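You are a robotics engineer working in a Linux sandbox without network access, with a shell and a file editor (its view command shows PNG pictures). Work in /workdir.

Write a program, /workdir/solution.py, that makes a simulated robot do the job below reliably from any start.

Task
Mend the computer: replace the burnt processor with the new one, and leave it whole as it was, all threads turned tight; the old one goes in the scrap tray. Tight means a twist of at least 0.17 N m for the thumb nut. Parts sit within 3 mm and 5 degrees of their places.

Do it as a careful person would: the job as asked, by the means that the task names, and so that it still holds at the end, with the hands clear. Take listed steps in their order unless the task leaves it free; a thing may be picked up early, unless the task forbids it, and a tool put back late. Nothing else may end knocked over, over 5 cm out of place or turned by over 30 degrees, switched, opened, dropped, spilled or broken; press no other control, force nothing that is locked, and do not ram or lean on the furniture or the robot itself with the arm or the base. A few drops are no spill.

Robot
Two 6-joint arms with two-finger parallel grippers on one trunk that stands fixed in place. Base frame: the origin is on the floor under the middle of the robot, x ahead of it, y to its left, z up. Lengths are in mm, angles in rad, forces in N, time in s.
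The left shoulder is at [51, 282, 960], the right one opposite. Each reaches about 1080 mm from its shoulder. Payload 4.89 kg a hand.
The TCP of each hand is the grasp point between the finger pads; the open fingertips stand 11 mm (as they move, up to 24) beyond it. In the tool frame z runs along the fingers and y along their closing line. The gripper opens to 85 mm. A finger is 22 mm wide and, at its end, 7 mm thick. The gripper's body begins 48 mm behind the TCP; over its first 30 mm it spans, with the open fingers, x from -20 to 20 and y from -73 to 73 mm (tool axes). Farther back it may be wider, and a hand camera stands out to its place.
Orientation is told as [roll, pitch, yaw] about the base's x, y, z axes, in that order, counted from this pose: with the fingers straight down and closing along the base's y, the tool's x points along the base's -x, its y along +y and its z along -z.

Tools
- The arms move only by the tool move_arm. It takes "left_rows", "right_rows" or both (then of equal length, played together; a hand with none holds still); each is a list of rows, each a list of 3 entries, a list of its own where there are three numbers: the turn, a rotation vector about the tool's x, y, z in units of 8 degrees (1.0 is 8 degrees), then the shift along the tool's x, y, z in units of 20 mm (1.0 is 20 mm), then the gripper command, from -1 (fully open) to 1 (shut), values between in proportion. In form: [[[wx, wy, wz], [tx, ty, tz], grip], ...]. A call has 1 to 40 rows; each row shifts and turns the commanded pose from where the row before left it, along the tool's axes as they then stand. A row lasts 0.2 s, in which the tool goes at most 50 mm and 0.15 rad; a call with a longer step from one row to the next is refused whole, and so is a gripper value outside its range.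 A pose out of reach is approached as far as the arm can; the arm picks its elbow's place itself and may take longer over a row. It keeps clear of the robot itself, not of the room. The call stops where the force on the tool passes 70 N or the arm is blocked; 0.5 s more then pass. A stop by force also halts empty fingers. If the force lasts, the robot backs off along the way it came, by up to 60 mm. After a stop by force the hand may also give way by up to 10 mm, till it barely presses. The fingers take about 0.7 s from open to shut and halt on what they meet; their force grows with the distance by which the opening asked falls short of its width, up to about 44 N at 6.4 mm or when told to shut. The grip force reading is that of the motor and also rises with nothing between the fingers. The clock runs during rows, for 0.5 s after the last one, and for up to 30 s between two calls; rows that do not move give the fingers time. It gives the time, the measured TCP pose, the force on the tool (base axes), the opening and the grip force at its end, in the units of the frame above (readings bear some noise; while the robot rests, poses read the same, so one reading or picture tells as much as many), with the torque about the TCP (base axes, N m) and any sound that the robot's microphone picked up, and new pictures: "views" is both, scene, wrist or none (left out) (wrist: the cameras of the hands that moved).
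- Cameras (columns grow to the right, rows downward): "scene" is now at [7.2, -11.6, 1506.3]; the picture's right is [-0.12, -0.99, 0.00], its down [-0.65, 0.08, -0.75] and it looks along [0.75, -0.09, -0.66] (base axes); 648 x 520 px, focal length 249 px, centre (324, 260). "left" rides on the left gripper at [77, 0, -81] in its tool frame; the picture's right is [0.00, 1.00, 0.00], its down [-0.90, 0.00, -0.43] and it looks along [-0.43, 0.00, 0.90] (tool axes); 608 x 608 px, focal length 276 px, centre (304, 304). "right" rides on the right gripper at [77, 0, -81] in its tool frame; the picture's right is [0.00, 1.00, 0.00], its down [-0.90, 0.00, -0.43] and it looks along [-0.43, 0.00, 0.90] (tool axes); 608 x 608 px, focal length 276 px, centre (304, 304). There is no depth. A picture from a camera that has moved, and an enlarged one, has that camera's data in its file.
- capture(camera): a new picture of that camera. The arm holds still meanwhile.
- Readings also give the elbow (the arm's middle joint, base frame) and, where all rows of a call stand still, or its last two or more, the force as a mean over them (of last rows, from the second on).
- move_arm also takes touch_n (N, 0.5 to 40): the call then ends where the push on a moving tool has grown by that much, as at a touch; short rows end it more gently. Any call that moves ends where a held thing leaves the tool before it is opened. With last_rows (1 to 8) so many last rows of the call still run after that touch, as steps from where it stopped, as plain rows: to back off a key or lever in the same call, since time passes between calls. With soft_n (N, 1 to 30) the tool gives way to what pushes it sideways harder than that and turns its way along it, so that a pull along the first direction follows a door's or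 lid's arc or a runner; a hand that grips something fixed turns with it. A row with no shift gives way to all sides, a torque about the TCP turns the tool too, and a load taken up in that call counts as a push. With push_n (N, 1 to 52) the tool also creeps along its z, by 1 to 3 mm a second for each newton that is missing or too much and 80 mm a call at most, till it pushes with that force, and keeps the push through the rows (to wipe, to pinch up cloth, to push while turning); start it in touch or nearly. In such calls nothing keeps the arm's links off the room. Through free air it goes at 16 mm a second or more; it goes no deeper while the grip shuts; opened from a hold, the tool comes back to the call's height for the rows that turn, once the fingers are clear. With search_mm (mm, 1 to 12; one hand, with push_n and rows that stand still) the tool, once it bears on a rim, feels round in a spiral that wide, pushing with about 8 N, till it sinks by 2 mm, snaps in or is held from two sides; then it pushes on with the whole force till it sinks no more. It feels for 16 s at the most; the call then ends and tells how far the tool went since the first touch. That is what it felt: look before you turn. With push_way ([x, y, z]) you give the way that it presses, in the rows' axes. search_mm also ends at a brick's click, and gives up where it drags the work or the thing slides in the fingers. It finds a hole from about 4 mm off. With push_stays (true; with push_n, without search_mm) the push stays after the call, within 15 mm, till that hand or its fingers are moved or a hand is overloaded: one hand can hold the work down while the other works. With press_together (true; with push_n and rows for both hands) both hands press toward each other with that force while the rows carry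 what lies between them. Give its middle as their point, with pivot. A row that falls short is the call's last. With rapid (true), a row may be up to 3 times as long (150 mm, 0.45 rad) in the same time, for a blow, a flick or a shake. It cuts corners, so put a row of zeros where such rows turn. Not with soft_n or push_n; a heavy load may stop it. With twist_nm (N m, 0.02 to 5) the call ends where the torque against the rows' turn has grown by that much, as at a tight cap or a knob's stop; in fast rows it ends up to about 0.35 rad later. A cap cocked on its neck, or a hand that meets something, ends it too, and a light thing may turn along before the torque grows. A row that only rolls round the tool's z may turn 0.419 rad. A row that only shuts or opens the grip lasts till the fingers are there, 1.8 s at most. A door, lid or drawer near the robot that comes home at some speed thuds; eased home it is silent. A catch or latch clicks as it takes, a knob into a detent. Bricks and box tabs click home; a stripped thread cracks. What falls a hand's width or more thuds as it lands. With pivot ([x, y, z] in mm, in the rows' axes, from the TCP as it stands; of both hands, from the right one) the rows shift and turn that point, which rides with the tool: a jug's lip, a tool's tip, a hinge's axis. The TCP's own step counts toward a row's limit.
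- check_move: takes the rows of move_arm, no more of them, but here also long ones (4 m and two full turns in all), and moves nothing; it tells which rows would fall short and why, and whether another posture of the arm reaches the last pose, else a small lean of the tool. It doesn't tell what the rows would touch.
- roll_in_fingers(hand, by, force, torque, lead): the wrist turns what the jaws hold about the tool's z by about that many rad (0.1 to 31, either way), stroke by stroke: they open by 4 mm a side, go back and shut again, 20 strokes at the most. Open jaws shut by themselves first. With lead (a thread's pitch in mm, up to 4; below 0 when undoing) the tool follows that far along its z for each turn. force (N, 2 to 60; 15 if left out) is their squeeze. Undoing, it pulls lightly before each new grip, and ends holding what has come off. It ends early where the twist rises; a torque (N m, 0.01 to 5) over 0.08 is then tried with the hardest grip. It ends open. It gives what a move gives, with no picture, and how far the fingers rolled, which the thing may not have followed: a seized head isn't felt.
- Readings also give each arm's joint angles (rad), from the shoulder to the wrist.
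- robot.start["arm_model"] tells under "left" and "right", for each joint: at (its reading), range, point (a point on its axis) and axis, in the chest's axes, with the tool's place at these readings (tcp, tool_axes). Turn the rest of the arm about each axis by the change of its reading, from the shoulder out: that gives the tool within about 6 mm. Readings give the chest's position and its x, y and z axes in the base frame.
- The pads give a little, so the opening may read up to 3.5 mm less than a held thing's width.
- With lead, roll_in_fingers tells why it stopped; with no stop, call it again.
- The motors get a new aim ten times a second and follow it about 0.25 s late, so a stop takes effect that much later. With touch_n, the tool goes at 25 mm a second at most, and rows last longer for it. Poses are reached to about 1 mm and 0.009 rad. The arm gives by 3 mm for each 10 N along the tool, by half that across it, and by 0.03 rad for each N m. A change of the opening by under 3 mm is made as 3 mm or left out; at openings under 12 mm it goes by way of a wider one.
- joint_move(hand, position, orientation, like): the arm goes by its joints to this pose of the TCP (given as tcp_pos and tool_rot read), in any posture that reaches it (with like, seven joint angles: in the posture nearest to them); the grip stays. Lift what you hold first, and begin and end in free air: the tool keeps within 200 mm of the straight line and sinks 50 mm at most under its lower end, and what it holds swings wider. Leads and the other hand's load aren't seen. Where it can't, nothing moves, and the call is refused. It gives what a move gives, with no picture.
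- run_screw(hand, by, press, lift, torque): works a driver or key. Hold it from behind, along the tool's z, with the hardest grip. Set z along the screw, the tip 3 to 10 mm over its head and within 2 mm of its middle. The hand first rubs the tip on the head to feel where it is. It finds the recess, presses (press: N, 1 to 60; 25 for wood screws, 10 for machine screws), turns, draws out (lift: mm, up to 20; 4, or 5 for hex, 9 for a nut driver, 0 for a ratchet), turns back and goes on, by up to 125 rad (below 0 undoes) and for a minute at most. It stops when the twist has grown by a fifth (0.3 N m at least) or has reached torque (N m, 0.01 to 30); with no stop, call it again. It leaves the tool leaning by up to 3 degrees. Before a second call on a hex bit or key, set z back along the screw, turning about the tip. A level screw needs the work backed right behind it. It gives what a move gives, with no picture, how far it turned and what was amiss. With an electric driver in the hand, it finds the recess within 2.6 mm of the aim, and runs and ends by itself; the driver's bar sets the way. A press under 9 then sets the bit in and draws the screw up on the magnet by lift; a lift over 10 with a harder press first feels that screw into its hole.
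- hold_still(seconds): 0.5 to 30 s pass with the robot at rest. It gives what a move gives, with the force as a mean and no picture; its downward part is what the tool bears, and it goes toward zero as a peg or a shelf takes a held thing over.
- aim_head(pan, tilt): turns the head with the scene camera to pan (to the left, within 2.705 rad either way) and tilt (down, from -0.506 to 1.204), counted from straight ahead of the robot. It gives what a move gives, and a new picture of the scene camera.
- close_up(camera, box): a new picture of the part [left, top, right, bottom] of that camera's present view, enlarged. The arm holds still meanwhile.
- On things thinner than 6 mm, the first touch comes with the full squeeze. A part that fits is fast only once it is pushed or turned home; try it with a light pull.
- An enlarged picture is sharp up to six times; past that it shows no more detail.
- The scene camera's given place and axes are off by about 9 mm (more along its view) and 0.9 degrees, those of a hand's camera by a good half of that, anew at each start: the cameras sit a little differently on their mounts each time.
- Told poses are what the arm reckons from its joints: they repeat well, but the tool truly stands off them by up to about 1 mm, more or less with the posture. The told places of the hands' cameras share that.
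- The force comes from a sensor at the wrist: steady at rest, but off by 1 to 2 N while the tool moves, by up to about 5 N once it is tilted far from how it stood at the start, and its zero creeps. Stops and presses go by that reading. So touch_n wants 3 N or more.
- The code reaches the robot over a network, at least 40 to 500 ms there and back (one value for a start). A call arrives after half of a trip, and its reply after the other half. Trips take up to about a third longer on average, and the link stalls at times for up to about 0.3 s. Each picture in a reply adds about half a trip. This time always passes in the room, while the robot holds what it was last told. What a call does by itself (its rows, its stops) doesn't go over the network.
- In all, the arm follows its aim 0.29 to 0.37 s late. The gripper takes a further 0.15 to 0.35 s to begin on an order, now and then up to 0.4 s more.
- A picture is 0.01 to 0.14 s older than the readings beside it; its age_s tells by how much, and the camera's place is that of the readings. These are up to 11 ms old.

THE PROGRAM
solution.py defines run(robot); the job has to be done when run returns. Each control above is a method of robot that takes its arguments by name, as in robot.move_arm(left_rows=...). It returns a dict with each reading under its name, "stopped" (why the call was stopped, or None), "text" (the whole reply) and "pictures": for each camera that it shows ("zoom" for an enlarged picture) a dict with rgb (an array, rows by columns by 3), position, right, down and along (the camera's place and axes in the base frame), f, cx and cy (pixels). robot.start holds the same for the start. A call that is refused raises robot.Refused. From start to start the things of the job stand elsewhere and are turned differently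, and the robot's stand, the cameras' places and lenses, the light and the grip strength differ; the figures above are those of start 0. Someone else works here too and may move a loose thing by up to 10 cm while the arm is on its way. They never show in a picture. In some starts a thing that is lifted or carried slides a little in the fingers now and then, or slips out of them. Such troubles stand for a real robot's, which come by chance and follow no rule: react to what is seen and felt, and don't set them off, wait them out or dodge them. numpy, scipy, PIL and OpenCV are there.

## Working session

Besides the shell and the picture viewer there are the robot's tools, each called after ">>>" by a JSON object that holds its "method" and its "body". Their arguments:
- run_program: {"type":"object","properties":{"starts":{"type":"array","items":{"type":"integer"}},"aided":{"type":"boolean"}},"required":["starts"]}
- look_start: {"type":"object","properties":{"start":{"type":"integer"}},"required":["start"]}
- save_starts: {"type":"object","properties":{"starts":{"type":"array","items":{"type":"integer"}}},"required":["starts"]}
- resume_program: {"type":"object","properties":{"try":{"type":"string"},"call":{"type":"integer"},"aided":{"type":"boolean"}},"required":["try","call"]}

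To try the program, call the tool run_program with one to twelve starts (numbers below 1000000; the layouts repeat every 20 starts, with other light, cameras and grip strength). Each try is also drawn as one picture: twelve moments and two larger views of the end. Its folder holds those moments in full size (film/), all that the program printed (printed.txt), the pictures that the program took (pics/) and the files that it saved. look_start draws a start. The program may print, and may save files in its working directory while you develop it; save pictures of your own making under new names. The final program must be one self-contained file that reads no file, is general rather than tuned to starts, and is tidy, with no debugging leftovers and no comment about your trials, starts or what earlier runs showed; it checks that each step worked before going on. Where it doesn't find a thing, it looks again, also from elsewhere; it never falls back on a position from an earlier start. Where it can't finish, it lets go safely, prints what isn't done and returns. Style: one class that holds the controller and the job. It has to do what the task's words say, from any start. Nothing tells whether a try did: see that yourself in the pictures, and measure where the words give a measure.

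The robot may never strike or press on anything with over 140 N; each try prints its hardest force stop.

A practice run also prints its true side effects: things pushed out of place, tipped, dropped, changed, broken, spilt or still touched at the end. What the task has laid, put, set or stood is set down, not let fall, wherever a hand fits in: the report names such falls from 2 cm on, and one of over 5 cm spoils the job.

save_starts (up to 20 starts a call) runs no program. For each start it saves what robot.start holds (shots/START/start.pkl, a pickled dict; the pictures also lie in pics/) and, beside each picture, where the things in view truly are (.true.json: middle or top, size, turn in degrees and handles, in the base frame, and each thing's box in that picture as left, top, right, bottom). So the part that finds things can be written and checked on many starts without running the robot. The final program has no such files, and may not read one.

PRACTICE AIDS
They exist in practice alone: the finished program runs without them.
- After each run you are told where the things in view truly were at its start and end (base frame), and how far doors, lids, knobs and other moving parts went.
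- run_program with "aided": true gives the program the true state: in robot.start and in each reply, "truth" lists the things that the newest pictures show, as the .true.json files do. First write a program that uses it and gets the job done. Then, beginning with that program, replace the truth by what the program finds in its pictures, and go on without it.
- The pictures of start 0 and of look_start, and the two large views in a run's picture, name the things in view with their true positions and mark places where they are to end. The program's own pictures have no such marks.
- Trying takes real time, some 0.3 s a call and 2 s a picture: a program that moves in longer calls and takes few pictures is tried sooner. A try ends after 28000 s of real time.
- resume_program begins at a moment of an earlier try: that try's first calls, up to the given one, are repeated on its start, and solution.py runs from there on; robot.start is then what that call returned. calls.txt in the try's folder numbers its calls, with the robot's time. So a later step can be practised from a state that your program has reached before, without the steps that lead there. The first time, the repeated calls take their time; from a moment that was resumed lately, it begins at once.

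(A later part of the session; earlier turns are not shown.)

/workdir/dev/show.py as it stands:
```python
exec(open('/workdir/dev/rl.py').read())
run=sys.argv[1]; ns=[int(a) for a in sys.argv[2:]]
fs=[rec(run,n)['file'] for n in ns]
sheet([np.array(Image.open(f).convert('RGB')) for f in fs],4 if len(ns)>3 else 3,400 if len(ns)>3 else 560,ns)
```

```bash
cd /workdir; n=$(grep -n 'Done: scrap' runs/011_start4/log.txt | cut -d: -f1); sed -n "$n,+110p" runs/011_start4/log.txt | cut -c1-210
```

```text
## Done: scrap the burnt processor
> measure_seat
 > inspect socket [-59.7 0.4 0.0 y-0.0 l0.0,0.0]
  .264 t468 r n9  p[804.5, -18.6, 885.5] r[0.0, -0.002, -1.576] F[0.9, 0.3, 0.0] Tz0.01 o50.0 
  < close_up v265 
  < refine ([-59.7 -0.0 0.0 y-0.1 l0.0,0.0],0.94) (v265)
 < inspect True [-59.7 -0.0 0.0 y-0.1 l0.0,0.0]
 > inspect socket [-59.7 -0.0 0.0 y-0.1 l0.0,0.0] 0
  .266 t470 r n1  p[805.4, -18.7, 885.4] r[0.0, 0.0, -1.576] F[0.4, -0.1, -0.2] Tz0.03 o50.0 
  < close_up v267 
  < refine ([-59.8 0.3 0.0 y-0.1 l0.0,0.0],0.92) (v267)
   < refine ([-59.7 0.1 0.0 y-0.1 l0.0,0.0],0.92) (v267,v265)
  < confirm True [-59.7 0.1 0.0 y-0.1 l0.0,0.0]
 < inspect True [-59.7 0.1 0.0 y-0.1 l0.0,0.0]
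 < yellow_corner (0,0.57) 
< measure_seat True [-59.7 0.1 0.0 y-0.1 l0.0,0.0]
> locate new processor
 > inspect new processor [113.7 -117.1 56.4 y91.0 l11.0,-7.5]
  .268 t472 r n7  p[908.1, -135.6, 894.3] r[0.185, 0.356, -2.302] F[0.7, -0.7, -0.8] Tz0.06 o50.0 
  < close_up v269 
  < refine ([113.2 -115.1 57.6 y90.3 l1.6,-2.8],0.55) (v269)
  < refine ([113.2 -115.9 57.6 y90.2 l1.0,-2.6],0.56) (v269)
  < refine ([113.2 -115.1 57.6 y90.4 l1.9,-2.8],0.56) (v269)
  < refine ([112.3 -116.9 66.7 y86.0 l14.2,-17.6],0.38) (v269)
  < refine ([106.2 -116.7 83.0 y90.8 l30.2,-10.5],0.43) (v269)
  < refine ([124.7 -121.2 23.3 y89.3 l-2.6,-8.1],0.57) (v269)
  < refine ([124.7 -121.2 23.3 y89.3 l-2.6,-8.1],0.57) (v269)
  < refine ([118.6 -119.6 41.4 y89.9 l0.1,-5.1],0.55) (v269)
  < yellow_corner (0,0.14) 
   < refine ([124.7 -121.2 23.7 y89.4 l-2.4,-8.4],0.55) (v269,v46)
  < confirm True [124.7 -121.2 23.7 y89.4 l-2.4,-8.4]
 < inspect True [124.7 -121.2 23.7 y89.4 l-2.4,-8.4]
< locate None 
< plan None 
< plan (right,[0.0 6.9 26.0 y-90.0 l-17.2,0.0]) 
> pick new processor right [0.0 6.9 26.0 y-90.0 l-17.2,0.0]
 > grip new processor right [0.0 6.9 26.0 y-90.0 l-17.2,0.0] None
  .270 t477 r n17  p[978.5, -90.9, 819.6] r[-0.047, -0.441, 0.007] F[-1.0, -0.2, -0.8] Tz0.02 o50.0 
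  .271 t478 r n1 {'touch_n': 6} p[978.3, -90.9, 818.0] r[-0.047, -0.442, 0.005] F[-0.6, -0.4, -0.8] Tz0.06 o50.0 
  .272 t480 r n1  p[979.1, -90.9, 818.6] r[-0.047, -0.45, 0.005] F[-0.9, 0.0, -0.3] Tz0.02 o50.0 
  .273 t480 r n1  p[978.3, -90.8, 814.7] r[-0.045, -0.45, 0.005] F[-0.9, 0.2, 0.2] Tz0.0 o50.0 
  < close_up v274 
   < refine ([124.8 -121.2 23.1 y89.5 l-1.9,-7.2],0.09) (v269,v274)
  < confirm False [124.7 -121.2 23.7 y89.4 l-2.4,-8.4]
 < grip False 
< pick False 
> locate new processor
 > inspect new processor [124.7 -121.2 23.7 y89.4 l-2.4,-8.4]
  .275 t482 r n1  p[977.9, -90.8, 827.9] r[-0.047, -0.45, 0.005] F[-0.8, 0.0, -0.4] Tz0.02 o50.0 
  .276 t483 r n3  p[970.6, -115.9, 894.4] r[0.232, -0.56, -0.077] F[0.8, 0.4, -1.5] Tz-0.02 o50.0 
  < close_up v277 
  < refine ([129.1 -120.9 2.3 y90.7 l0.9,3.0],0.45) (v277)
  < refine ([129.1 -120.9 2.3 y90.7 l0.9,3.0],0.45) (v277)
  < refine ([129.1 -120.9 2.3 y90.7 l0.9,3.0],0.45) (v277)
  < refine ([141.8 -116.7 -11.2 y90.4 l0.4,2.7],0.45) (v277)
 < inspect False [124.7 -121.2 23.7 y89.4 l-2.4,-8.4]
 ## The new processor is not where it was; looking for it.
 .278 t485 r n3  p[943.8, -119.3, 953.1] r[0.142, -0.375, -0.027] F[0.3, -0.3, -0.2] Tz0.0 o50.0 
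 < capture v279 
 > scan new processor v279 [124.7 -121.2 23.7 y89.4 l-2.4,-8.4]
  < has_colours False 
  < has_colours False 
 < scan False 
 .280 t487 r n2  p[968.4, -145.8, 953.5] r[0.126, -0.382, -0.03] F[0.2, 0.2, -0.3] Tz0.0 o50.0 
 < capture v281 
 > scan new processor v281 [124.7 -121.2 23.7 y89.4 l-2.4,-8.4]
  < has_colours False 
  < has_colours False 
 < scan False 
 .282 t490 r n5  p[937.8, -23.3, 938.8] r[0.283, -0.533, -0.084] F[1.0, -1.0, -0.1] Tz0.09 o50.0 
 < capture v283 
 > scan new processor v283 [124.7 -121.2 23.7 y89.4 l-2.4,-8.4]
  < has_colours False 
  > inspect new processor [87.8 165.5 13.1 y89.9 l0.0,0.0]
   .284 t495 r n21  p[540.2, -430.3, 1028.9] r[0.005, -0.005, 0.0] F[0.8, 0.0, 0.1] Tz0.01 o50.0 
   .285 t500 l n18  p[957.0, 205.7, 887.8] r[-0.098, -0.387, 0.016] F[0.0, 0.7, -0.2] Tz-0.07 o66.8 
   < close_up v286 
   < refine ([90.1 169.9 7.5 y90.0 l0.0,0.0],0.98) (v286)
   < yellow_corner (3,0.43) 
  < inspect True [90.1 169.9 7.5 y-0.0 l0.0,0.0]
 < scan True 
< locate None 
< plan None 
< plan (left,[-3.5 0.0 23.6 y0.0 l0.0,-8.6]) 
> pick new processor left [-3.5 0.0 23.6 y0.0 l0.0,-8.6]
 > grip new processor left [-3.5 0.0 23.6 y0.0 l0.0,-8.6] None
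  .287 t502 l n4  p[952.0, 199.9, 801.5] r[-0.005, -0.157, 0.0] F[-0.3, 0.2, -0.2] Tz0.01 o51.7 
  .288 t503 l n1  p[951.8, 200.1, 800.1] r[-0.005, -0.146, 0.0] F[-0.2, 0.1, -0.2] Tz-0.01 o51.7 
  .289 t504 l n1  p[951.1, 198.9, 797.4] r[0.004, -0.147, -0.002] F[-0.1, 0.1, -0.4] Tz-0.01 o51.7 
  < close_up v290 
   < refine ([90.0 170.1 7.9 y-0.0 l0.0,0.0],0.87) (v286,v290)
  < confirm True [90.0 170.1 7.9 y-0.0 l0.0,0.0]
  .291 t505 l n1  p[951.1, 199.1, 794.8] r[0.004, -0.147, -0.002] F[-0.3, 0.0, 0.6] Tz0.01 o51.7 
   .292 t507 l n6 {'touch_n': 4.0} p[951.2, 198.8, 780.6] r[0.004, -0.147, -0.002] F[-0.2, 0.3, 0.2] Tz0.01 o51.7 
  < lower 0.43 at [86.3 169.2 31.9 y-0.1 l0.2,-8.4] goal [86.5 170.1 31.4 y-0.0 l-0.0,-8.6]
  .293 t509 l n1  p[951.1, 198.8, 780.5] r[0.005, -0.147, -0.002] F[-0.1, 0.3, -0.2] Tz-0.01 o40.0 
 < grip True hold [0.3 0.0 -24.2 y0.1 l-0.3,8.4]
 .294 t511 l n2 {'touch_n': 18} p[951.0, 198.7, 785.9] r[0.005, -0.147, -0.002] F[0.0, 0.3, -0.5] Tz-0.03 o40.0 
< pick True 
> put_aside
 > hover [5.0 235.0 0.0 y-0.1 l0.0,0.0] 14
  .295 t512 l n2  p[950.9, 198.8, 819.0] r[0.005, -0.147, -0.002] F[-0.1, 0.3, -0.6] Tz-0.02 o40.0 
  .296 t513 l n4  p[865.0, 263.9, 818.4] r[0.011, -0.145, -0.004] F[-0.3, 0.0, -0.1] Tz0.0 o40.0 
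  .297 t515 l n6 {'touch_n': 6} p[865.2, 263.7, 791.3] r[0.012, -0.145, -0.004] F[0.1, 0.3, 0.1] Tz-0.01 o40.0 
  .298 t516 l n1  p[866.1, 265.1, 790.1] r[0.002, -0.145, -0.002] F[0.1, 0.4, 0.3] Tz0.0 o40.0 
  .299 t517 l n1  p[866.0, 263.8, 787.2] r[0.004, -0.145, -0.002] F[0.2, 0.4, -0.2] Tz0.0 o40.0 
   < close_up v300 
  < check_hold True hold [2.4 0.2 -26.1 y0.7 l-1.4,7.7] at [7.1 234.4 13.1 y0.5 l-1.2,-0.5]
  .301 t519 l n1  p[864.1, 263.9, 792.7] r[0.026, -0.136, -0.016] F[0.3, 0.4, -0.2] Tz-0.02 o40.0 
  .302 t520 l n1  p[864.1, 263.7, 792.4] r[0.026, -0.136, -0.016] F[0.2, 0.2, -0.5] Tz-0.02 o40.0 
  .303 t521 l n1  p[864.2, 263.8, 787.8] r[0.026, -0.136, -0.016] F[-0.1, 0.6, 0.1] Tz-0.01 o40.0 
```

```bash
cd /workdir; python3 dev/show.py 011_start0 263 273 288 357; echo ok
```

```text
ok
```

View /tmp/m.png

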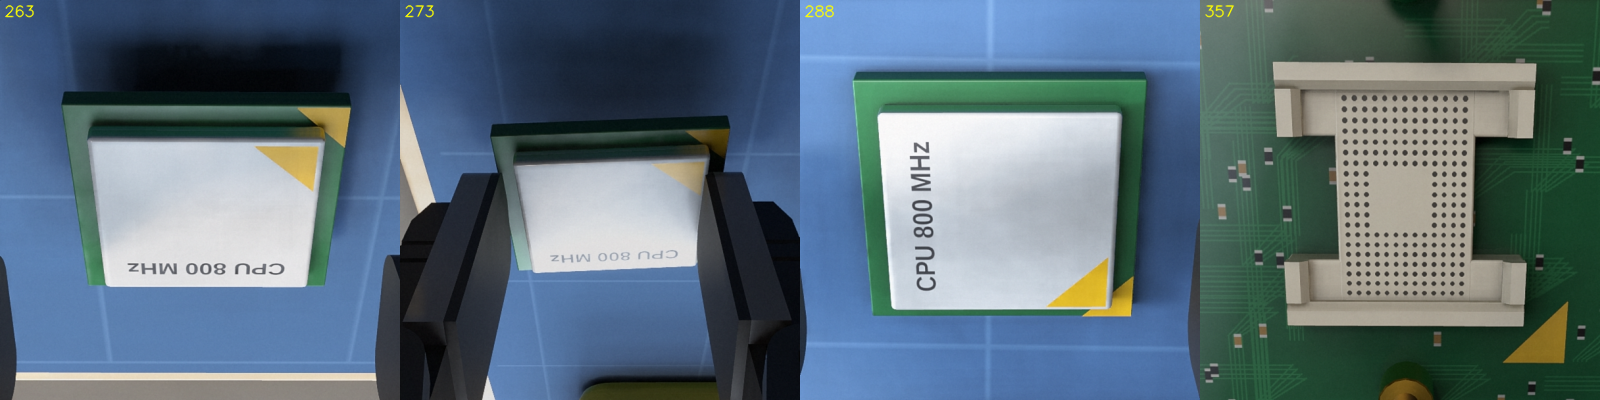

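```bash
cd /workdir; n=$(grep -n 'Done: scrap' runs/011_start4/log.txt | cut -d: -f1); sed -n "$((n+110)),\$p" runs/011_start4/log.txt | grep -vE 'refine|has_colours|close_up|yellow|hover|> ' | cut -c1-170 | head -90;  grep -n -B12 -A3 'yellow_corner (0,0.1' runs/011_start4/log.txt | head -40 | cut -c1-170
```

```text
  .303 t521 l n1  p[864.2, 263.8, 787.8] r[0.026, -0.136, -0.016] F[-0.1, 0.6, 0.1] Tz-0.01 o40.0 
  < check_hold True hold [2.3 0.2 -26.1 y0.6 l-1.4,7.7] at [5.1 234.9 13.6 y-0.2 l0.1,-0.0]
  .305 t522 l n1  p[864.1, 263.5, 785.2] r[0.026, -0.136, -0.016] F[-0.6, 0.7, 0.0] Tz-0.02 o40.0 
   .306 t525 l n7 {'touch_n': 4.5} p[864.0, 263.4, 773.1] r[0.026, -0.136, -0.016] F[0.4, 0.4, 0.7] Tz0.01 o40.0 row 7 (left hand): the force on the tool changed by as mu
  < lower 2.93 at [-0.9 233.7 24.4 y-0.8 l1.4,-7.8] goal [-0.8 234.3 21.5 y-0.7 l1.3,-7.8]
 < touch_down -1.07 
 .307 t526 l n1  p[864.0, 263.4, 773.1] r[0.026, -0.136, -0.016] F[0.0, 0.0, 0.1] Tz0.0 o49.7 
< put_aside True 
   .308 t528 l n3  p[863.7, 263.6, 817.0] r[0.026, -0.136, -0.016] F[0.2, 0.2, -0.4] Tz-0.02 o50.0 
   .309 t531 l n12  p[830.5, 57.9, 944.4] r[-0.002, 0.002, 1.578] F[-0.8, 1.0, -0.3] Tz-0.01 o50.0 
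   < confirm True [-59.6 0.1 0.0 y-0.0 l0.0,0.0]
  < inspect True [-59.6 0.1 0.0 y-0.0 l0.0,0.0]
 < locate None 
< follow_board None 
  .311 t535 l n10  p[870.7, 312.9, 862.3] r[0.0, 0.004, 1.569] F[-0.7, 0.0, -0.3] Tz0.0 o50.0 
 < inspect True [2.9 234.1 0.0 y0.6 l0.0,0.0]
< locate None 
< plan (left,[0.0 0.0 23.8 y90.0 l0.0,0.0]) 
  .313 t536 l n4  p[867.7, 263.6, 793.3] r[0.002, 0.0, 1.578] F[-0.3, 0.5, 0.8] Tz0.01 o50.0 
  .314 t538 l n1  p[867.7, 263.8, 793.9] r[-0.007, 0.0, 1.578] F[-0.5, 0.0, 0.2] Tz0.01 o50.0 
  .315 t538 l n1  p[867.6, 263.8, 790.3] r[0.002, 0.0, 1.578] F[-0.2, -0.1, 0.0] Tz0.0 o49.7 
  < confirm True [2.8 234.2 0.0 y0.5 l0.0,0.0]
  .317 t540 l n1  p[867.8, 263.9, 787.1] r[0.002, 0.0, 1.578] F[-0.4, -0.5, -0.1] Tz0.0 o49.7 
   .318 t542 l n6 {'touch_n': 4.0} p[867.5, 264.0, 772.6] r[0.002, 0.0, 1.578] F[-0.6, -0.3, 0.1] Tz0.01 o49.7 
  < lower 0.13 at [2.6 234.3 23.9 y90.4 l0.0,0.1] goal [2.8 234.2 23.8 y90.5 l0.0,0.0]
  .319 t544 l n1  p[867.9, 263.6, 775.0] r[-0.002, 0.0, 1.577] F[-2.1, 0.4, 6.0] Tz0.0 o32.8 
  .320 t546 l n1  p[867.9, 263.6, 775.1] r[0.0, 0.0, 1.577] F[-0.7, 0.2, 0.2] Tz0.0 o50.8 
 < grip False 
< pick False 
  .321 t547 l n1  p[867.4, 263.9, 788.2] r[-0.002, 0.0, 1.577] F[-0.5, -0.1, -0.5] Tz0.01 o50.8 
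  .322 t549 l n4  p[867.5, 312.3, 864.0] r[-0.002, 0.002, 1.577] F[-0.8, -0.2, 0.1] Tz-0.02 o50.8 
  < confirm True [2.8 234.2 -1.1 y0.5 l0.0,0.0]
 < inspect True [2.8 234.2 -1.1 y0.5 l0.0,0.0]
< locate None 
< plan (left,[0.0 0.0 23.8 y90.0 l0.0,0.0]) 
  .324 t551 l n4  p[867.8, 264.3, 792.5] r[0.003, -0.002, 1.578] F[-0.5, -1.0, 0.1] Tz0.02 o50.8 
  .325 t552 l n1  p[867.7, 264.4, 792.4] r[0.001, 0.0, 1.578] F[-0.2, -0.8, 0.0] Tz0.01 o50.8 
  .326 t553 l n1  p[867.8, 263.3, 789.5] r[0.001, 0.0, 1.578] F[-0.5, 0.6, 0.0] Tz0.0 o50.8 
  < confirm True [2.8 234.2 0.0 y0.4 l0.0,0.0]
  .328 t554 l n1  p[867.5, 263.4, 787.5] r[0.001, 0.0, 1.578] F[0.0, -0.3, 0.5] Tz0.01 o50.8 
   .329 t556 l n6 {'touch_n': 4.0} p[867.9, 263.3, 773.1] r[0.001, 0.0, 1.578] F[-0.5, -0.2, 0.4] Tz0.01 o50.8 
  < lower 0.63 at [3.0 233.6 24.4 y90.4 l0.0,0.1] goal [2.8 234.2 23.8 y90.4 l0.0,0.0]
  .330 t558 l n1  p[867.9, 263.3, 775.1] r[-0.002, 0.0, 1.578] F[-1.5, -0.3, 4.4] Tz0.0 o32.8 
  .331 t560 l n1  p[867.9, 263.3, 775.1] r[0.0, 0.0, 1.578] F[-0.5, -0.3, 0.5] Tz-0.01 o50.8 
 < grip False 
< pick False 
  .332 t562 l n1  p[867.7, 263.4, 788.6] r[-0.002, 0.0, 1.578] F[-0.3, -0.5, 0.4] Tz-0.02 o50.8 
  .333 t563 l n4  p[866.7, 312.1, 863.8] r[0.0, 0.0, 1.578] F[0.1, -0.3, -0.2] Tz0.0 o50.8 
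  < confirm True [2.8 234.3 -1.1 y0.5 l0.0,0.0]
 < inspect True [2.8 234.3 -1.1 y0.5 l0.0,0.0]
< locate None 
< plan (left,[0.0 0.0 23.8 y90.0 l0.0,0.0]) 
  .335 t565 l n4  p[868.5, 263.7, 792.7] r[0.002, -0.002, 1.587] F[-0.6, 0.0, 0.4] Tz0.01 o50.8 
  .336 t566 l n1  p[868.4, 263.6, 792.7] r[0.002, 0.0, 1.578] F[-0.5, -0.1, 0.2] Tz0.01 o50.8 
  .337 t567 l n1  p[867.2, 264.9, 788.8] r[-0.007, 0.0, 1.578] F[-0.8, -0.1, 0.1] Tz0.0 o50.8 
  < confirm True [2.8 234.4 0.0 y0.6 l0.0,0.0]
  .339 t568 l n1  p[867.4, 264.6, 787.0] r[-0.007, 0.0, 1.578] F[-0.4, -0.5, 0.0] Tz0.01 o50.8 
   .340 t570 l n6 {'touch_n': 4.0} p[867.3, 264.8, 772.1] r[-0.007, 0.0, 1.578] F[-0.1, 0.2, -0.2] Tz0.02 o50.8 
  < lower -0.37 at [2.4 235.1 23.4 y90.4 l0.0,-0.4] goal [2.8 234.4 23.8 y90.6 l0.0,0.0]
  .341 t573 l n1  p[867.7, 264.6, 774.7] r[-0.007, 0.0, 1.578] F[-2.0, -0.8, 6.0] Tz-0.01 o32.8 
  .342 t575 l n1  p[867.7, 264.6, 774.8] r[-0.007, 0.0, 1.578] F[-0.5, -0.7, 0.2] Tz-0.01 o50.8 
 < grip False 
< pick False 
   .343 t576 l n3  p[867.4, 264.7, 814.7] r[-0.007, 0.0, 1.578] F[-0.6, -0.2, -0.1] Tz-0.01 o50.8 
   .344 t579 l n10  p[828.8, 58.8, 943.8] r[-0.009, -0.001, 1.569] F[-0.3, -0.3, -0.4] Tz0.0 o50.8 
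   < confirm True [-59.6 -0.0 0.0 y-0.0 l0.0,0.0]
  < inspect True [-59.6 -0.0 0.0 y-0.0 l0.0,0.0]
 < locate None 
< follow_board None 
  .346 t582 l n10  p[867.0, 312.6, 862.7] r[0.002, 0.003, 1.578] F[-0.3, -0.4, 0.4] Tz0.0 o50.8 
  < confirm True [2.9 234.3 0.0 y0.5 l0.0,0.0]
 < inspect True [2.9 234.3 0.0 y0.5 l0.0,0.0]
< locate None 
< plan (left,[0.0 0.0 23.8 y90.0 l0.0,0.0]) 
  .348 t584 l n4  p[867.5, 263.6, 793.6] r[0.002, 0.002, 1.578] F[-0.5, 0.7, 0.2] Tz-0.01 o50.8 
  .349 t585 l n1  p[868.2, 264.6, 793.5] r[0.001, 0.001, 1.586] F[-0.4, -0.7, 0.8] Tz0.0 o50.8 
  .350 t586 l n1  p[868.2, 263.2, 790.9] r[0.002, 0.002, 1.578] F[-0.6, -0.4, -0.1] Tz0.01 o50.8 
  < confirm True [2.8 234.3 0.0 y0.5 l0.0,0.0]
  .352 t588 l n1  p[868.3, 263.4, 787.4] r[0.002, 0.002, 1.578] F[-0.7, -0.5, 0.8] Tz0.0 o50.8 
   .353 t590 l n6 {'touch_n': 4.0} p[868.0, 263.5, 772.9] r[0.002, 0.002, 1.578] F[-0.1, -0.6, 0.5] Tz0.03 o50.8 
  < lower 0.43 at [3.1 233.8 24.2 y90.4 l-0.1,0.1] goal [2.8 234.3 23.8 y90.5 l0.0,0.0]
  .354 t592 l n1  p[868.1, 263.3, 775.2] r[0.002, 0.002, 1.578] F[-0.8, 0.0, 4.7] Tz-0.01 o32.8 
  .355 t594 l n1  p[868.1, 263.3, 775.2] r[0.002, 0.002, 1.578] F[-0.1, -0.1, 0.7] Tz0.0 o50.8 
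 < grip False 
< pick False 
  .356 t595 l n1  p[868.0, 263.3, 788.5] r[0.0, 0.002, 1.578] F[0.0, 0.2, 0.4] Tz-0.01 o50.8 
  .357 t596 l n4  p[867.4, 312.0, 864.2] r[0.0, 0.003, 1.578] F[-0.1, -0.3, 0.6] Tz-0.01 o50.8 
  < confirm True [3.0 234.2 0.0 y0.5 l0.0,0.0]
 < inspect True [3.0 234.2 0.0 y0.5 l0.0,0.0]
< locate None 
536-> locate new processor
537- > inspect new processor [113.7 -117.1 56.4 y91.0 l11.0,-7.5]
538-  .268 t472 r n7  p[908.1, -135.6, 894.3] r[0.185, 0.356, -2.302] F[0.7, -0.7, -0.8] Tz0.06 o50.0 
539-  < close_up v269 
540-  < refine ([113.2 -115.1 57.6 y90.3 l1.6,-2.8],0.55) (v269)
541-  < refine ([113.2 -115.9 57.6 y90.2 l1.0,-2.6],0.56) (v269)
542-  < refine ([113.2 -115.1 57.6 y90.4 l1.9,-2.8],0.56) (v269)
543-  < refine ([112.3 -116.9 66.7 y86.0 l14.2,-17.6],0.38) (v269)
544-  < refine ([106.2 -116.7 83.0 y90.8 l30.2,-10.5],0.43) (v269)
545-  < refine ([124.7 -121.2 23.3 y89.3 l-2.6,-8.1],0.57) (v269)
546-  < refine ([124.7 -121.2 23.3 y89.3 l-2.6,-8.1],0.57) (v269)
547-  < refine ([118.6 -119.6 41.4 y89.9 l0.1,-5.1],0.55) (v269)
548:  < yellow_corner (0,0.14) 
549-   < refine ([124.7 -121.2 23.7 y89.4 l-2.4,-8.4],0.55) (v269,v46)
550-  < confirm True [124.7 -121.2 23.7 y89.4 l-2.4,-8.4]
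551- < inspect True [124.7 -121.2 23.7 y89.4 l-2.4,-8.4]
```

```bash
cd /workdir; grep -nE '^\s*(##|< inspect|< grip|< insert|< put_aside|< check_hold|< twist_tight|< measure_seat|< touch_down|END|!!|< calib|< run_down|< unscrew)' runs/011_start5/log.txt | cut -c1-170
```

```text
25:< calibrate None base [-814.4 -81.8 -749.3 y0.2 l0.0,-0.0] mount [-80.4, -2.0, 82.7]
48:< calibrate None base [-816.2 -75.0 -749.4 y-0.2 l0.1,0.0] mount [-68.2, 2.6, 68.4]
55:  < inspect True [-61.0 0.5 0.0 y-0.0 l0.0,0.0]
71:  < inspect False None
82:  < inspect False None
97:  < inspect False None
115:  < inspect False None
127:  < inspect False None
132:  < inspect False None
144:  < inspect False None
158:  < inspect False None
167:  < inspect True [90.4 169.6 7.4 y0.1 l0.0,0.0]
185:  < inspect True [87.4 -189.3 0.0 y0.0 l0.0,0.0]
188:## Done: find the computer, the new processor and the tray
194: < inspect True [-59.7 -42.1 74.8 y-0.0 l0.0,0.0]
209: < grip True hold [0.3 0.0 -29.3 y135.8 l0.1,0.4]
247: < unscrew True 
257:  < check_hold True hold [0.4 0.0 -29.3 y0.0 l-0.0,0.0] at [-54.0 -140.1 13.8 y-0.2 l-0.1,0.1]
263: < touch_down -0.15 
265:< put_aside True 
266:## Done: take off the second nut
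274: < inspect True [-60.7 42.3 74.8 y-0.0 l0.0,0.0]
289: < grip True hold [0.3 0.0 -29.2 y173.7 l-0.3,0.3]
325: < unscrew True 
335:  < check_hold True hold [0.2 -0.0 -29.2 y-0.0 l0.0,0.0] at [-114.5 -140.0 14.5 y0.0 l0.1,-0.1]
341: < touch_down -1.15 
343:< put_aside True 
344:## Done: take off the first nut
351: < inspect True [-60.2 0.8 70.4 y0.1 l-2.3,-1.2]
368: < grip False 
378: < inspect True [-61.1 0.0 68.2 y1.3 l3.1,-2.1]
394: < grip True hold [-0.3 0.0 -26.2 y-89.8 l-0.0,-0.1]
405:  < check_hold True hold [-0.3 -0.1 -26.2 y-89.8 l-0.0,-0.1] at [-55.5 159.0 14.7 y-0.0 l-0.1,-0.1]
411: < touch_down 0.55 
413:< put_aside True 
414:## Done: take off the clamp bar
421: < inspect True [-61.0 0.4 55.6 y0.3 l0.0,0.0]
437: < grip True hold [-0.8 0.0 -27.1 y-89.7 l0.1,0.5]
448:  < check_hold True hold [-0.5 -0.0 -27.1 y-89.7 l0.1,0.5] at [-55.2 -199.4 14.4 y0.3 l-0.2,0.3]
454: < touch_down -1.00 
456:< put_aside True 
457:## Done: take off the fan
464: < inspect True [-61.6 -0.0 30.6 y0.1 l-0.9,1.0]
479: < grip True hold [-0.1 0.0 -30.7 y-90.1 l-0.1,-0.2]
490:  < check_hold True hold [-0.2 0.2 -30.7 y-90.2 l-0.1,-0.2] at [4.9 159.7 14.4 y-0.4 l0.2,-0.3]
496: < touch_down 0.54 
498:< put_aside True 
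499:## Done: take off the cooler
506: < inspect True [-61.1 -0.0 24.0 y0.4 l0.0,0.0]
523: < grip True hold [-0.0 0.0 -21.7 y-89.6 l-0.2,-0.0]
535:  < inspect True [100.3 -189.4 0.0 y0.0 l0.0,0.0]
542:  < check_hold True hold [1.9 0.0 -23.4 y-90.3 l-0.1,-0.1] at [102.1 -189.3 33.6 y-91.0 l0.0,-6.0]
551: < touch_down -1.64 
560: < inspect True [98.3 -189.5 3.9 y-90.0 l0.0,0.0]
569: < inspect True [100.3 -189.5 0.0 y0.0 l0.0,0.0]
571:## Done: scrap the burnt processor
577: < inspect True [-60.8 -0.2 0.0 y0.3 l0.0,0.0]
585: < inspect True [-61.4 1.3 1.5 y0.2 l2.9,0.7]
587:< measure_seat True [-61.4 1.3 0.0 y0.2 l0.0,0.0]
596: < inspect True [90.4 169.8 7.6 y0.1 l0.0,0.0]
612: < grip True hold [0.1 0.0 -22.2 y-90.2 l-0.1,0.1]
623:  < check_hold True hold [0.6 -0.1 -22.2 y-89.4 l-0.1,0.1] at [-61.2 2.9 34.4 y0.8 l0.1,0.3]
630: < touch_down 2.61 
631:< insert True 
643: < inspect True [-61.5 0.2 24.0 y0.5 l0.0,0.0]
645:## Done: fit the new processor
651: < inspect True [5.6 159.2 0.7 y-0.2 l-1.1,0.7]
667: < grip True hold [0.3 0.0 -30.7 y-90.1 l-0.3,-0.1]
677:  < check_hold True hold [0.9 -0.1 -30.7 y-89.8 l-0.3,-0.1] at [-60.7 2.4 91.5 y0.1 l0.2,-0.2]
683: < touch_down 0.08 
684:< insert True 
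695: < inspect True [-61.7 -0.6 32.3 y0.1 l-2.9,0.8]
710: < grip True hold [-0.6 0.0 -29.9 y-89.8 l0.3,0.1]
720:  < check_hold True hold [-0.4 0.2 -29.9 y-89.7 l0.3,0.1] at [-61.3 0.7 92.5 y0.3 l-0.0,-0.0]
726: < touch_down 0.30 
727:< insert True 
739:  < inspect True [-61.3 0.4 0.0 y0.1 l0.0,0.0]
749: < inspect True [-62.1 0.5 30.9 y0.2 l-0.5,1.5]
764: < grip True hold [0.1 0.0 -30.2 y-89.8 l-0.1,-0.5]
774:  < check_hold True hold [0.8 -0.8 -31.2 y-89.7 l-2.4,-1.0] at [-60.1 1.5 91.0 y0.2 l0.8,-2.5]
780: < touch_down 0.16 
781:< insert True 
792: < inspect True [-62.1 -0.7 30.9 y0.2 l-0.4,1.7]
807: < grip True hold [-1.0 0.0 -31.1 y-90.0 l0.3,0.1]
817:  < check_hold True hold [-1.1 -1.8 -31.4 y-90.0 l-4.1,0.1] at [-59.3 1.2 92.3 y-0.3 l-0.1,-4.3]
824:  < check_hold True hold [-1.1 -1.9 -31.4 y-90.0 l-4.1,0.1] at [-61.7 2.0 91.5 y0.2 l0.0,0.4]
831: < touch_down 55.54 
840:  < check_hold True hold [0.1 -0.9 -32.5 y-89.9 l-2.5,-0.5] at [-62.4 2.5 90.7 y0.1 l1.1,1.5]
846: < touch_down 0.11 
847:< insert True 
858: < inspect True [-62.2 -1.0 32.3 y-0.1 l-3.2,0.6]
873: < grip True hold [-0.1 0.0 -31.0 y-90.4 l0.0,0.3]
883:  < check_hold True hold [-0.3 0.5 -31.0 y-90.4 l0.0,0.3] at [-61.7 2.0 92.0 y-0.1 l0.1,-0.1]
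890: < touch_down 54.66 
898:  < check_hold True hold [0.2 -0.5 -31.6 y-90.3 l-1.6,0.0] at [-59.9 1.7 92.0 y0.1 l0.3,-1.6]
905: < touch_down 15.02 
913:  < check_hold True hold [0.1 -0.5 -31.6 y-90.1 l-1.6,0.0] at [-60.7 1.4 91.6 y0.4 l0.1,-0.2]
920: < touch_down 54.52 
928:  < check_hold True hold [0.1 -0.5 -31.6 y-90.0 l-1.6,0.0] at [-60.7 1.4 91.8 y0.5 l0.1,-0.2]
935: < touch_down 54.72 
943:  < check_hold True hold [0.1 -0.6 -31.6 y-90.0 l-1.6,0.0] at [-60.7 1.4 92.0 y0.5 l0.1,0.2]
949: < touch_down 0.32 
950:< insert True 
962:  < inspect True [-61.7 0.4 0.0 y0.3 l0.0,0.0]
972: < inspect True [-61.4 0.8 30.0 y0.3 l0.0,0.0]
974:## Done: put back the cooler
980: < inspect True [-54.5 -200.3 0.0 y0.3 l0.0,0.0]
995: < grip True hold [-0.1 0.0 -27.7 y-90.0 l-0.4,0.3]
1006:  < check_hold True hold [0.0 -0.1 -27.7 y-89.8 l-0.4,0.3] at [-61.8 1.5 67.9 y0.5 l-0.3,-0.2]
1012: < touch_down -0.44 
1013:< insert True 
1024: < inspect True [-62.0 0.4 55.6 y0.4 l0.0,0.0]
1026:## Done: put back the fan
1032: < inspect True [-55.0 159.2 0.0 y0.0 l0.0,0.0]
1047: < grip True hold [0.3 0.0 -26.2 y-90.2 l0.4,-0.2]
1057:  < check_hold True hold [-0.2 0.1 -25.1 y-89.9 l0.9,0.6] at [-61.1 0.9 92.9 y0.3 l-1.1,0.7]
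1064: < touch_down 1.04 
1065:< insert True 
1076: < inspect True [-61.3 0.7 68.8 y0.3 l0.0,0.0]
1078:## Done: put back the clamp bar
1084: < inspect True [-114.7 -139.9 0.0 y0.0 l0.0,0.0]
1100: < grip True hold [0.2 0.0 -28.9 y-89.6 l-0.3,-0.1]
1110:  < check_hold True hold [0.1 0.1 -28.9 y-89.6 l-0.3,-0.1] at [-61.4 42.8 91.8 y57.2 l0.3,0.3]
1117: < touch_down 5.65 
1118:< insert True 
1155:< run_down None 
1165: < inspect True [-61.8 43.2 74.8 y-116.2 l0.0,0.0]
1167:## Done: put back the first nut
1173: < inspect True [-56.5 -139.5 0.0 y-0.2 l0.0,0.0]
1188: < grip True hold [0.2 0.0 -29.2 y-90.1 l-0.2,-0.1]
1198:  < check_hold True hold [-0.1 0.1 -29.2 y-90.0 l-0.2,-0.1] at [-60.5 -41.4 93.3 y51.0 l0.4,-0.0]
1205: < touch_down 8.40 
1213:  < check_hold True hold [0.2 0.1 -29.2 y-90.0 l-0.2,-0.1] at [-62.2 -40.6 92.5 y51.5 l0.4,0.1]
1220: < touch_down 5.50 
1221:< insert True 
1258:< run_down None 
1268: < inspect True [-61.9 -41.2 74.8 y-102.7 l0.0,0.0]
1270:## Done: put back the second nut
1283:< grip True hold [1.3 0.0 -29.3 y131.1 l-0.1,-0.2]
1293:< twist_tight 0.14 
1300: < inspect True [-62.0 42.9 74.8 y-116.1 l0.0,0.0]
1314:< grip True hold [-1.5 0.0 -29.0 y131.1 l0.3,0.2]
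1326:< twist_tight 0.24 
1327:## Done: tighten the first nut
1341:< grip True hold [0.3 0.0 -29.1 y150.7 l0.0,-0.1]
1354:< twist_tight 0.30 
1355:## Done: tighten the second nut
1358:END t 1081.1 wall 1892.977136850357
```

```bash
cd /workdir; sed -n 1,50p runs/011_start5/log.txt | cut -c1-170; cat dev/a5.py; ls runs/011_start5/pics | head -12; cat runs/011_start5/pics/$(ls runs/011_start5/pics | grep json | sed -n 5p); sed -n 1283,1354p runs/011_start5/log.txt | cut -c1-170 | grep -v '>'
```

```text
.1 t2 l n6  p[540.1, 429.9, 1029.8] r[-0.001, -0.002, -0.002] F[0.1, 0.0, 0.0] Tz0.01 o85.2 
.2 t5 r n10  p[540.0, -429.6, 1030.0] r[0.002, -0.002, 0.0] F[-0.5, 0.9, 0.1] Tz0.01 o85.2 
< find_mat [819.5 87.5 749.3 y-0.2 l0.0,0.0] 
> calibrate right
 .5 t10 r n16  p[778.6, -62.2, 938.3] r[-0.005, 0.005, 0.0] F[-0.6, 1.5, 0.6] Tz0.02 o85.2 
 < capture v6 
 .7 t12 r n1  p[779.0, -66.2, 933.9] r[0.005, -0.005, -0.008] F[-0.6, 0.8, 0.9] Tz0.01 o85.2 
 < capture v8 
 < fix_on_grid True [3.5, 0.8, -2.6, -0.8, -0.9, 1.0]
 .9 t14 r n8  p[779.3, -68.1, 921.6] r[0.005, 0.004, 1.105] F[-1.0, 0.9, 0.2] Tz0.0 o85.2 
 < capture v10 
 < fix_on_grid True [-4.7, -1.9, -0.3, -1.0, 0.0, 0.0]
 .11 t17 r n8  p[774.2, -70.2, 916.2] r[0.005, 0.003, 2.203] F[-0.5, 0.7, 0.7] Tz0.01 o85.2 
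 < capture v12 
 < fix_on_grid True [-0.2, -0.0, -0.1, 0.0, 0.1, 0.1]
 .13 t22 r n17  p[744.7, -79.9, 897.0] r[0.004, -0.45, -0.01] F[-1.1, 1.0, -0.6] Tz-0.08 o85.2 
 < capture v14 
 < fix_on_grid True [-0.4, -1.1, -0.8, -0.1, 0.3, -0.4]
 .15 t25 r n9  p[773.8, -69.2, 919.0] r[-0.001, -0.002, -1.102] F[-0.6, 0.4, -0.2] Tz0.01 o85.2 
 < capture v16 
 < fix_on_grid True [0.0, -0.5, 0.3, 0.1, 0.1, -0.3]
 .17 t28 r n8  p[774.8, -69.9, 914.2] r[-0.002, -0.002, -2.197] F[-0.6, 0.7, 0.3] Tz0.01 o85.2 
 < capture v18 
 < fix_on_grid True [-0.3, 0.0, -0.1, 0.0, 0.1, -0.3]
< calibrate None base [-814.4 -81.8 -749.3 y0.2 l0.0,-0.0] mount [-80.4, -2.0, 82.7]
> calibrate left
 .19 t33 r n16  p[538.8, -430.0, 1028.1] r[0.004, -0.003, 0.0] F[-0.6, 0.9, -0.4] Tz0.0 o85.2 
 .20 t36 l n12  p[779.8, 238.1, 938.8] r[0.0, 0.001, -0.002] F[-0.7, 0.1, 0.1] Tz0.01 o85.2 
 < capture v21 
 .22 t37 l n1  p[766.3, 226.8, 933.6] r[0.0, -0.001, -0.002] F[0.2, -0.1, -0.3] Tz0.0 o85.2 
 < capture v23 
 < fix_on_grid True [0.7, -6.7, 12.1, 0.2, 1.8, 1.5]
 .24 t40 l n8  p[766.8, 225.9, 938.0] r[0.0, 0.007, 1.098] F[0.2, -0.2, -0.5] Tz0.0 o85.2 
 < capture v25 
 < fix_on_grid True [8.4, 1.5, 1.0, 1.1, 1.2, 0.7]
 .26 t43 l n8  p[774.5, 228.9, 933.5] r[0.004, 0.007, 2.206] F[-0.1, 0.0, 0.0] Tz0.01 o85.2 
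 < capture v27 
 < fix_on_grid True [0.4, -0.3, 0.3, 0.2, -0.4, 0.0]
 .28 t48 l n16  p[745.4, 239.4, 913.8] r[0.005, -0.45, 0.003] F[0.7, -0.2, 0.4] Tz0.02 o85.2 
 < capture v29 
 < fix_on_grid True [-0.1, 4.4, 4.4, -0.7, 1.1, 0.1]
 .30 t51 l n9  p[774.7, 229.8, 919.7] r[0.0, -0.005, -1.091] F[0.5, -0.4, -0.3] Tz0.01 o85.2 
 < capture v31 
 < fix_on_grid True [-0.3, -0.4, 0.3, -0.0, 0.1, -0.1]
 .32 t54 l n8  p[774.7, 229.0, 914.9] r[-0.002, 0.0, -2.197] F[-0.1, -0.2, -0.1] Tz0.01 o85.2 
 < capture v33 
 < fix_on_grid True [-0.3, 0.2, -0.1, 0.0, 0.2, 0.1]
< calibrate None base [-816.2 -75.0 -749.4 y-0.2 l0.1,0.0] mount [-68.2, 2.6, 68.4]
> locate mainboard
 > scan mainboard v8 [0.0 0.0 0.0 y0.0 l0.0,0.0]
exec(open('/workdir/dev/rl.py').read())
import re
from scipy.spatial.transform import Rotation as Rot
for run in ('011_start1','011_start5'):
    log=open(f'runs/{run}/log.txt').read()
    mv={int(m[1]):(m[2],json.loads(m[3]),json.loads(m[4])) for m in re.finditer(r'\.(\d+) t\d+ (\w) n\d+ .*?p(\[.*?\]) r(\[.*?\])',log)}
    D=[]
    for r in recs(run):
        j=json.load(open(pfile(r).replace('.png','.json')))
        k=max(n for n in mv if n<r['n']); h,p,rot=mv[k]
        H=M.frame(p,Rot.from_euler('xyz',rot).as_rotvec()); C=M.frame(j['position'],Rot.from_matrix(np.c_[j['right'],j['down'],j['along']]).as_rotvec())
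        D.append((r['n'],r['caller'],inv(H)@C))
    ref=np.median([M.twist_of(d[2])[:3] for d in D],0); R0=Rot.from_matrix([d[2][:3,:3] for d in D]).mean()
    print(run,ref,R0.as_matrix().round(4).tolist())
    for c in sorted({d[1] for d in D}):
        e=np.array([np.r_[d[2][:3,3]-ref,(R0.inv()*Rot.from_matrix(d[2][:3,:3])).as_rotvec()*1000] for d in D if d[1]==c])
        print(' ',c,len(e),'rms',np.sqrt((e**2).mean(0)).round(2),'max',abs(e).max(0).round(2))
    print([ (d[0],(d[2][:3,3]-ref).round(2)) for d in D if d[0] in(264,266)])
print(j.keys(), j['right'],j['position'])
000_left.json
000_left.png
000_right.json
000_right.png
000_scene.json
000_scene.png
003_scene.json
003_scene.png
004_zoom.json
004_zoom.png
006_right.json
006_right.png
{"position": [6.2, -0.1, 1503.2], "right": [-0.0006, -1.0, 0.0], "down": [-0.6816, 0.0004, -0.7317], "along": [0.7317, -0.0004, -0.6816], "f": 1072.9, "cx": 420.2, "cy": 254.1, "age_s": 0.021}< grip True hold [1.3 0.0 -29.3 y131.1 l-0.1,-0.2]
 .636 t1017 l n1  p[754.1, 121.0, 853.7] r[0.001, 0.005, 1.972] F[-0.3, -0.2, 0.8] Tz0.02 o34.8 
 .638 t1020 l n1  p[754.0, 120.9, 853.7] r[0.001, 0.005, 1.972] F[-0.5, 0.2, 0.7] Tz0.01 o24.8 
 .639 t1020 l n1  p[754.0, 120.9, 853.7] r[0.002, 0.005, 1.915] F[-1.2, -0.2, 1.5] Tz0.07 o24.8 
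 .640 t1021 l n1  p[753.9, 120.9, 853.7] r[0.002, 0.004, 1.852] F[0.3, 0.3, 0.3] Tz0.14 o24.8 
 .641 t1022 l n1  p[753.8, 120.9, 853.6] r[0.0, 0.003, 1.798] F[0.6, -0.5, 0.7] Tz0.16 o24.8 
 .642 t1023 l n1  p[753.8, 120.9, 853.6] r[0.002, 0.003, 1.732] F[-0.9, 0.4, 0.5] Tz0.1 o24.5 
 .643 t1024 l n1  p[753.7, 120.8, 853.6] r[0.002, 0.003, 1.671] F[-0.4, 0.1, 0.9] Tz0.02 o24.0 
 .644 t1026 l n1  p[753.7, 120.8, 853.6] r[0.002, 0.005, 1.671] F[-0.1, 0.5, 0.5] Tz0.01 o34.0 
< twist_tight 0.14 
  .645 t1027 l n2  p[753.5, 121.1, 875.1] r[0.002, 0.003, 1.671] F[0.0, -0.2, -0.2] Tz0.0 o34.5 
  .646 t1031 l n16  p[797.5, 100.5, 947.9] r[-0.007, 0.0, -0.457] F[-0.2, 0.0, -0.1] Tz0.0 o34.5 
  < close_up v647 
  < refine ([-62.0 42.9 74.8 y-116.1 l0.0,0.0],0.94) (v647)
 < inspect True [-62.0 42.9 74.8 y-116.1 l0.0,0.0]
< locate None 
< plan (left,[0.0 0.0 29.0 y90.0 l0.0,0.0]) 
 .648 t1035 l n18  p[753.5, 121.5, 877.7] r[-0.003, -0.003, 1.974] F[0.2, -0.4, 0.7] Tz0.0 o34.5 
 .649 t1036 l n1  p[753.6, 121.6, 878.0] r[0.0, 0.005, 1.972] F[0.0, -0.1, 0.3] Tz0.01 o34.5 
 .650 t1037 l n1  p[752.7, 122.9, 874.0] r[-0.004, -0.002, 1.972] F[0.2, -0.2, 0.2] Tz-0.01 o34.0 
 < close_up v651 
  < refine ([-61.8 42.8 74.8 y-116.1 l0.0,0.0],0.96) (v647,v651)
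 < confirm True [-61.8 42.8 74.8 y-116.1 l0.0,0.0]
 .652 t1038 l n1  p[752.6, 122.7, 870.9] r[-0.004, -0.003, 1.972] F[0.0, -0.2, 0.7] Tz0.01 o34.5 
  .653 t1041 l n7 {'touch_n': 4.0} p[752.4, 122.5, 853.1] r[-0.004, -0.003, 1.972] F[-0.4, 0.0, 0.2] Tz0.01 o34.0 
 < lower -0.29 at [-62.9 43.4 103.5 y112.7 l0.3,-0.1] goal [-61.8 42.8 103.8 y112.7 l0.0,0.0]
 .654 t1042 l n1  p[752.9, 123.1, 853.4] r[-0.006, -0.003, 1.972] F[2.2, 0.9, 0.7] Tz0.03 o24.8 
< grip True hold [-1.5 0.0 -29.0 y131.1 l0.3,0.2]
 .655 t1043 l n1  p[752.8, 121.9, 853.6] r[-0.004, -0.003, 1.972] F[0.0, 0.3, 0.5] Tz0.01 o34.8 
 .657 t1046 l n1  p[753.1, 122.0, 853.8] r[-0.006, -0.003, 1.972] F[1.4, 0.7, 0.4] Tz0.0 o24.8 
 .658 t1047 l n1  p[753.1, 122.1, 853.8] r[-0.005, -0.003, 1.915] F[0.3, 0.2, 0.4] Tz0.19 o24.8 
 .659 t1048 l n1  p[753.1, 122.1, 853.7] r[-0.005, -0.003, 1.855] F[0.7, -0.4, 0.5] Tz0.19 o24.8 
 .660 t1049 l n1  p[753.2, 122.1, 853.7] r[-0.005, -0.003, 1.798] F[-0.7, -0.2, 0.9] Tz0.19 o24.8 
 .661 t1050 l n1  p[753.2, 122.1, 853.7] r[-0.005, -0.002, 1.742] F[0.8, 0.1, 0.4] Tz0.25 o24.8 
 .662 t1050 l n1  p[753.2, 122.1, 853.7] r[-0.005, -0.002, 1.677] F[-1.4, 0.1, 1.3] Tz0.17 o24.8 
 .663 t1051 l n1  p[753.2, 122.1, 853.7] r[-0.005, -0.002, 1.613] F[-1.0, -0.1, 1.2] Tz0.17 o24.8 
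 .664 t1052 l n1  p[753.2, 122.1, 853.7] r[-0.006, -0.002, 1.553] F[-0.2, 0.0, 0.3] Tz0.13 o24.8 
 .665 t1054 l n1  p[753.2, 122.1, 853.7] r[-0.006, -0.002, 1.552] F[-0.2, 0.4, 0.1] Tz0.01 o34.8 
< twist_tight 0.24 
## Done: tighten the first nut
< plan (left,[0.0 0.0 29.0 y180.0 l0.0,0.0]) 
 .666 t1055 l n2  p[752.7, 122.1, 874.8] r[-0.006, -0.002, 1.552] F[0.0, -0.1, -0.4] Tz0.0 o34.8 
 .667 t1056 l n4  p[753.1, 38.3, 877.3] r[0.0, 0.0, 1.864] F[-0.1, 0.0, 0.2] Tz0.01 o34.8 
 .668 t1057 l n1  p[753.3, 38.3, 878.6] r[-0.001, 0.002, 1.864] F[-0.3, -0.3, 0.4] Tz-0.01 o34.8 
 .669 t1058 l n1  p[753.8, 37.3, 873.9] r[-0.001, 0.002, 1.862] F[-0.1, 0.4, 0.5] Tz0.0 o34.8 
 < close_up v670 
  < refine ([-62.0 -41.5 74.8 y-102.7 l0.0,0.0],0.89) (v628,v670)
 < confirm True [-62.0 -41.5 74.8 y-102.7 l0.0,0.0]
 .671 t1060 l n1  p[753.8, 37.6, 870.9] r[-0.001, 0.002, 1.862] F[-0.3, -0.3, 0.8] Tz0.0 o34.8 
  .672 t1062 l n8 {'touch_n': 4.0} p[754.2, 37.4, 853.4] r[-0.001, 0.002, 1.862] F[0.0, -0.6, 0.6] Tz0.01 o34.8 
 < lower -0.08 at [-61.4 -41.7 103.7 y106.4 l-0.0,-0.1] goal [-62.0 -41.5 103.8 y106.6 l0.0,0.0]
 .673 t1063 l n1  p[753.7, 37.3, 853.6] r[-0.001, 0.002, 1.864] F[-2.0, -0.9, 0.8] Tz0.03 o24.5 
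< grip True hold [0.3 0.0 -29.1 y150.7 l0.0,-0.1]
 .674 t1065 l n1  p[753.7, 37.3, 853.6] r[-0.002, 0.004, 1.864] F[0.1, -0.5, 0.3] Tz0.01 o34.5 
 .676 t1067 l n1  p[753.7, 37.3, 853.6] r[-0.002, 0.002, 1.864] F[-0.2, -0.8, 0.9] Tz0.03 o24.5 
 .677 t1068 l n1  p[753.7, 37.3, 853.6] r[-0.002, 0.003, 1.814] F[-0.4, -0.3, 0.4] Tz0.09 o24.5 
 .678 t1069 l n1  p[753.5, 37.3, 853.6] r[-0.002, 0.004, 1.75] F[-0.3, -0.1, 0.6] Tz0.13 o24.5 
 .679 t1070 l n1  p[753.5, 37.3, 853.6] r[-0.002, 0.004, 1.693] F[-0.1, -0.8, 1.1] Tz0.14 o24.5 
 .680 t1071 l n1  p[753.4, 37.3, 853.6] r[-0.002, 0.003, 1.632] F[-0.2, -0.3, 0.5] Tz0.18 o24.5 
 .681 t1072 l n1  p[753.4, 37.3, 853.6] r[-0.002, 0.004, 1.572] F[-1.2, 0.5, 1.7] Tz0.17 o24.5 
 .682 t1073 l n1  p[753.3, 37.3, 853.6] r[-0.001, 0.003, 1.514] F[-0.4, -0.6, 0.4] Tz0.2 o24.5 
 .683 t1074 l n1  p[753.3, 37.3, 853.6] r[-0.002, 0.003, 1.456] F[-3.7, 0.7, 1.6] Tz0.24 o24.5 
 .684 t1074 l n1  p[753.3, 37.2, 853.6] r[0.0, 0.0, 1.398] F[-4.0, 0.4, 1.3] Tz0.32 o24.5 
 .685 t1076 l n1  p[754.5, 37.2, 853.5] r[0.0, -0.002, 1.387] F[-0.1, -0.3, 0.6] Tz0.01 o34.5 
< twist_tight 0.30 
```

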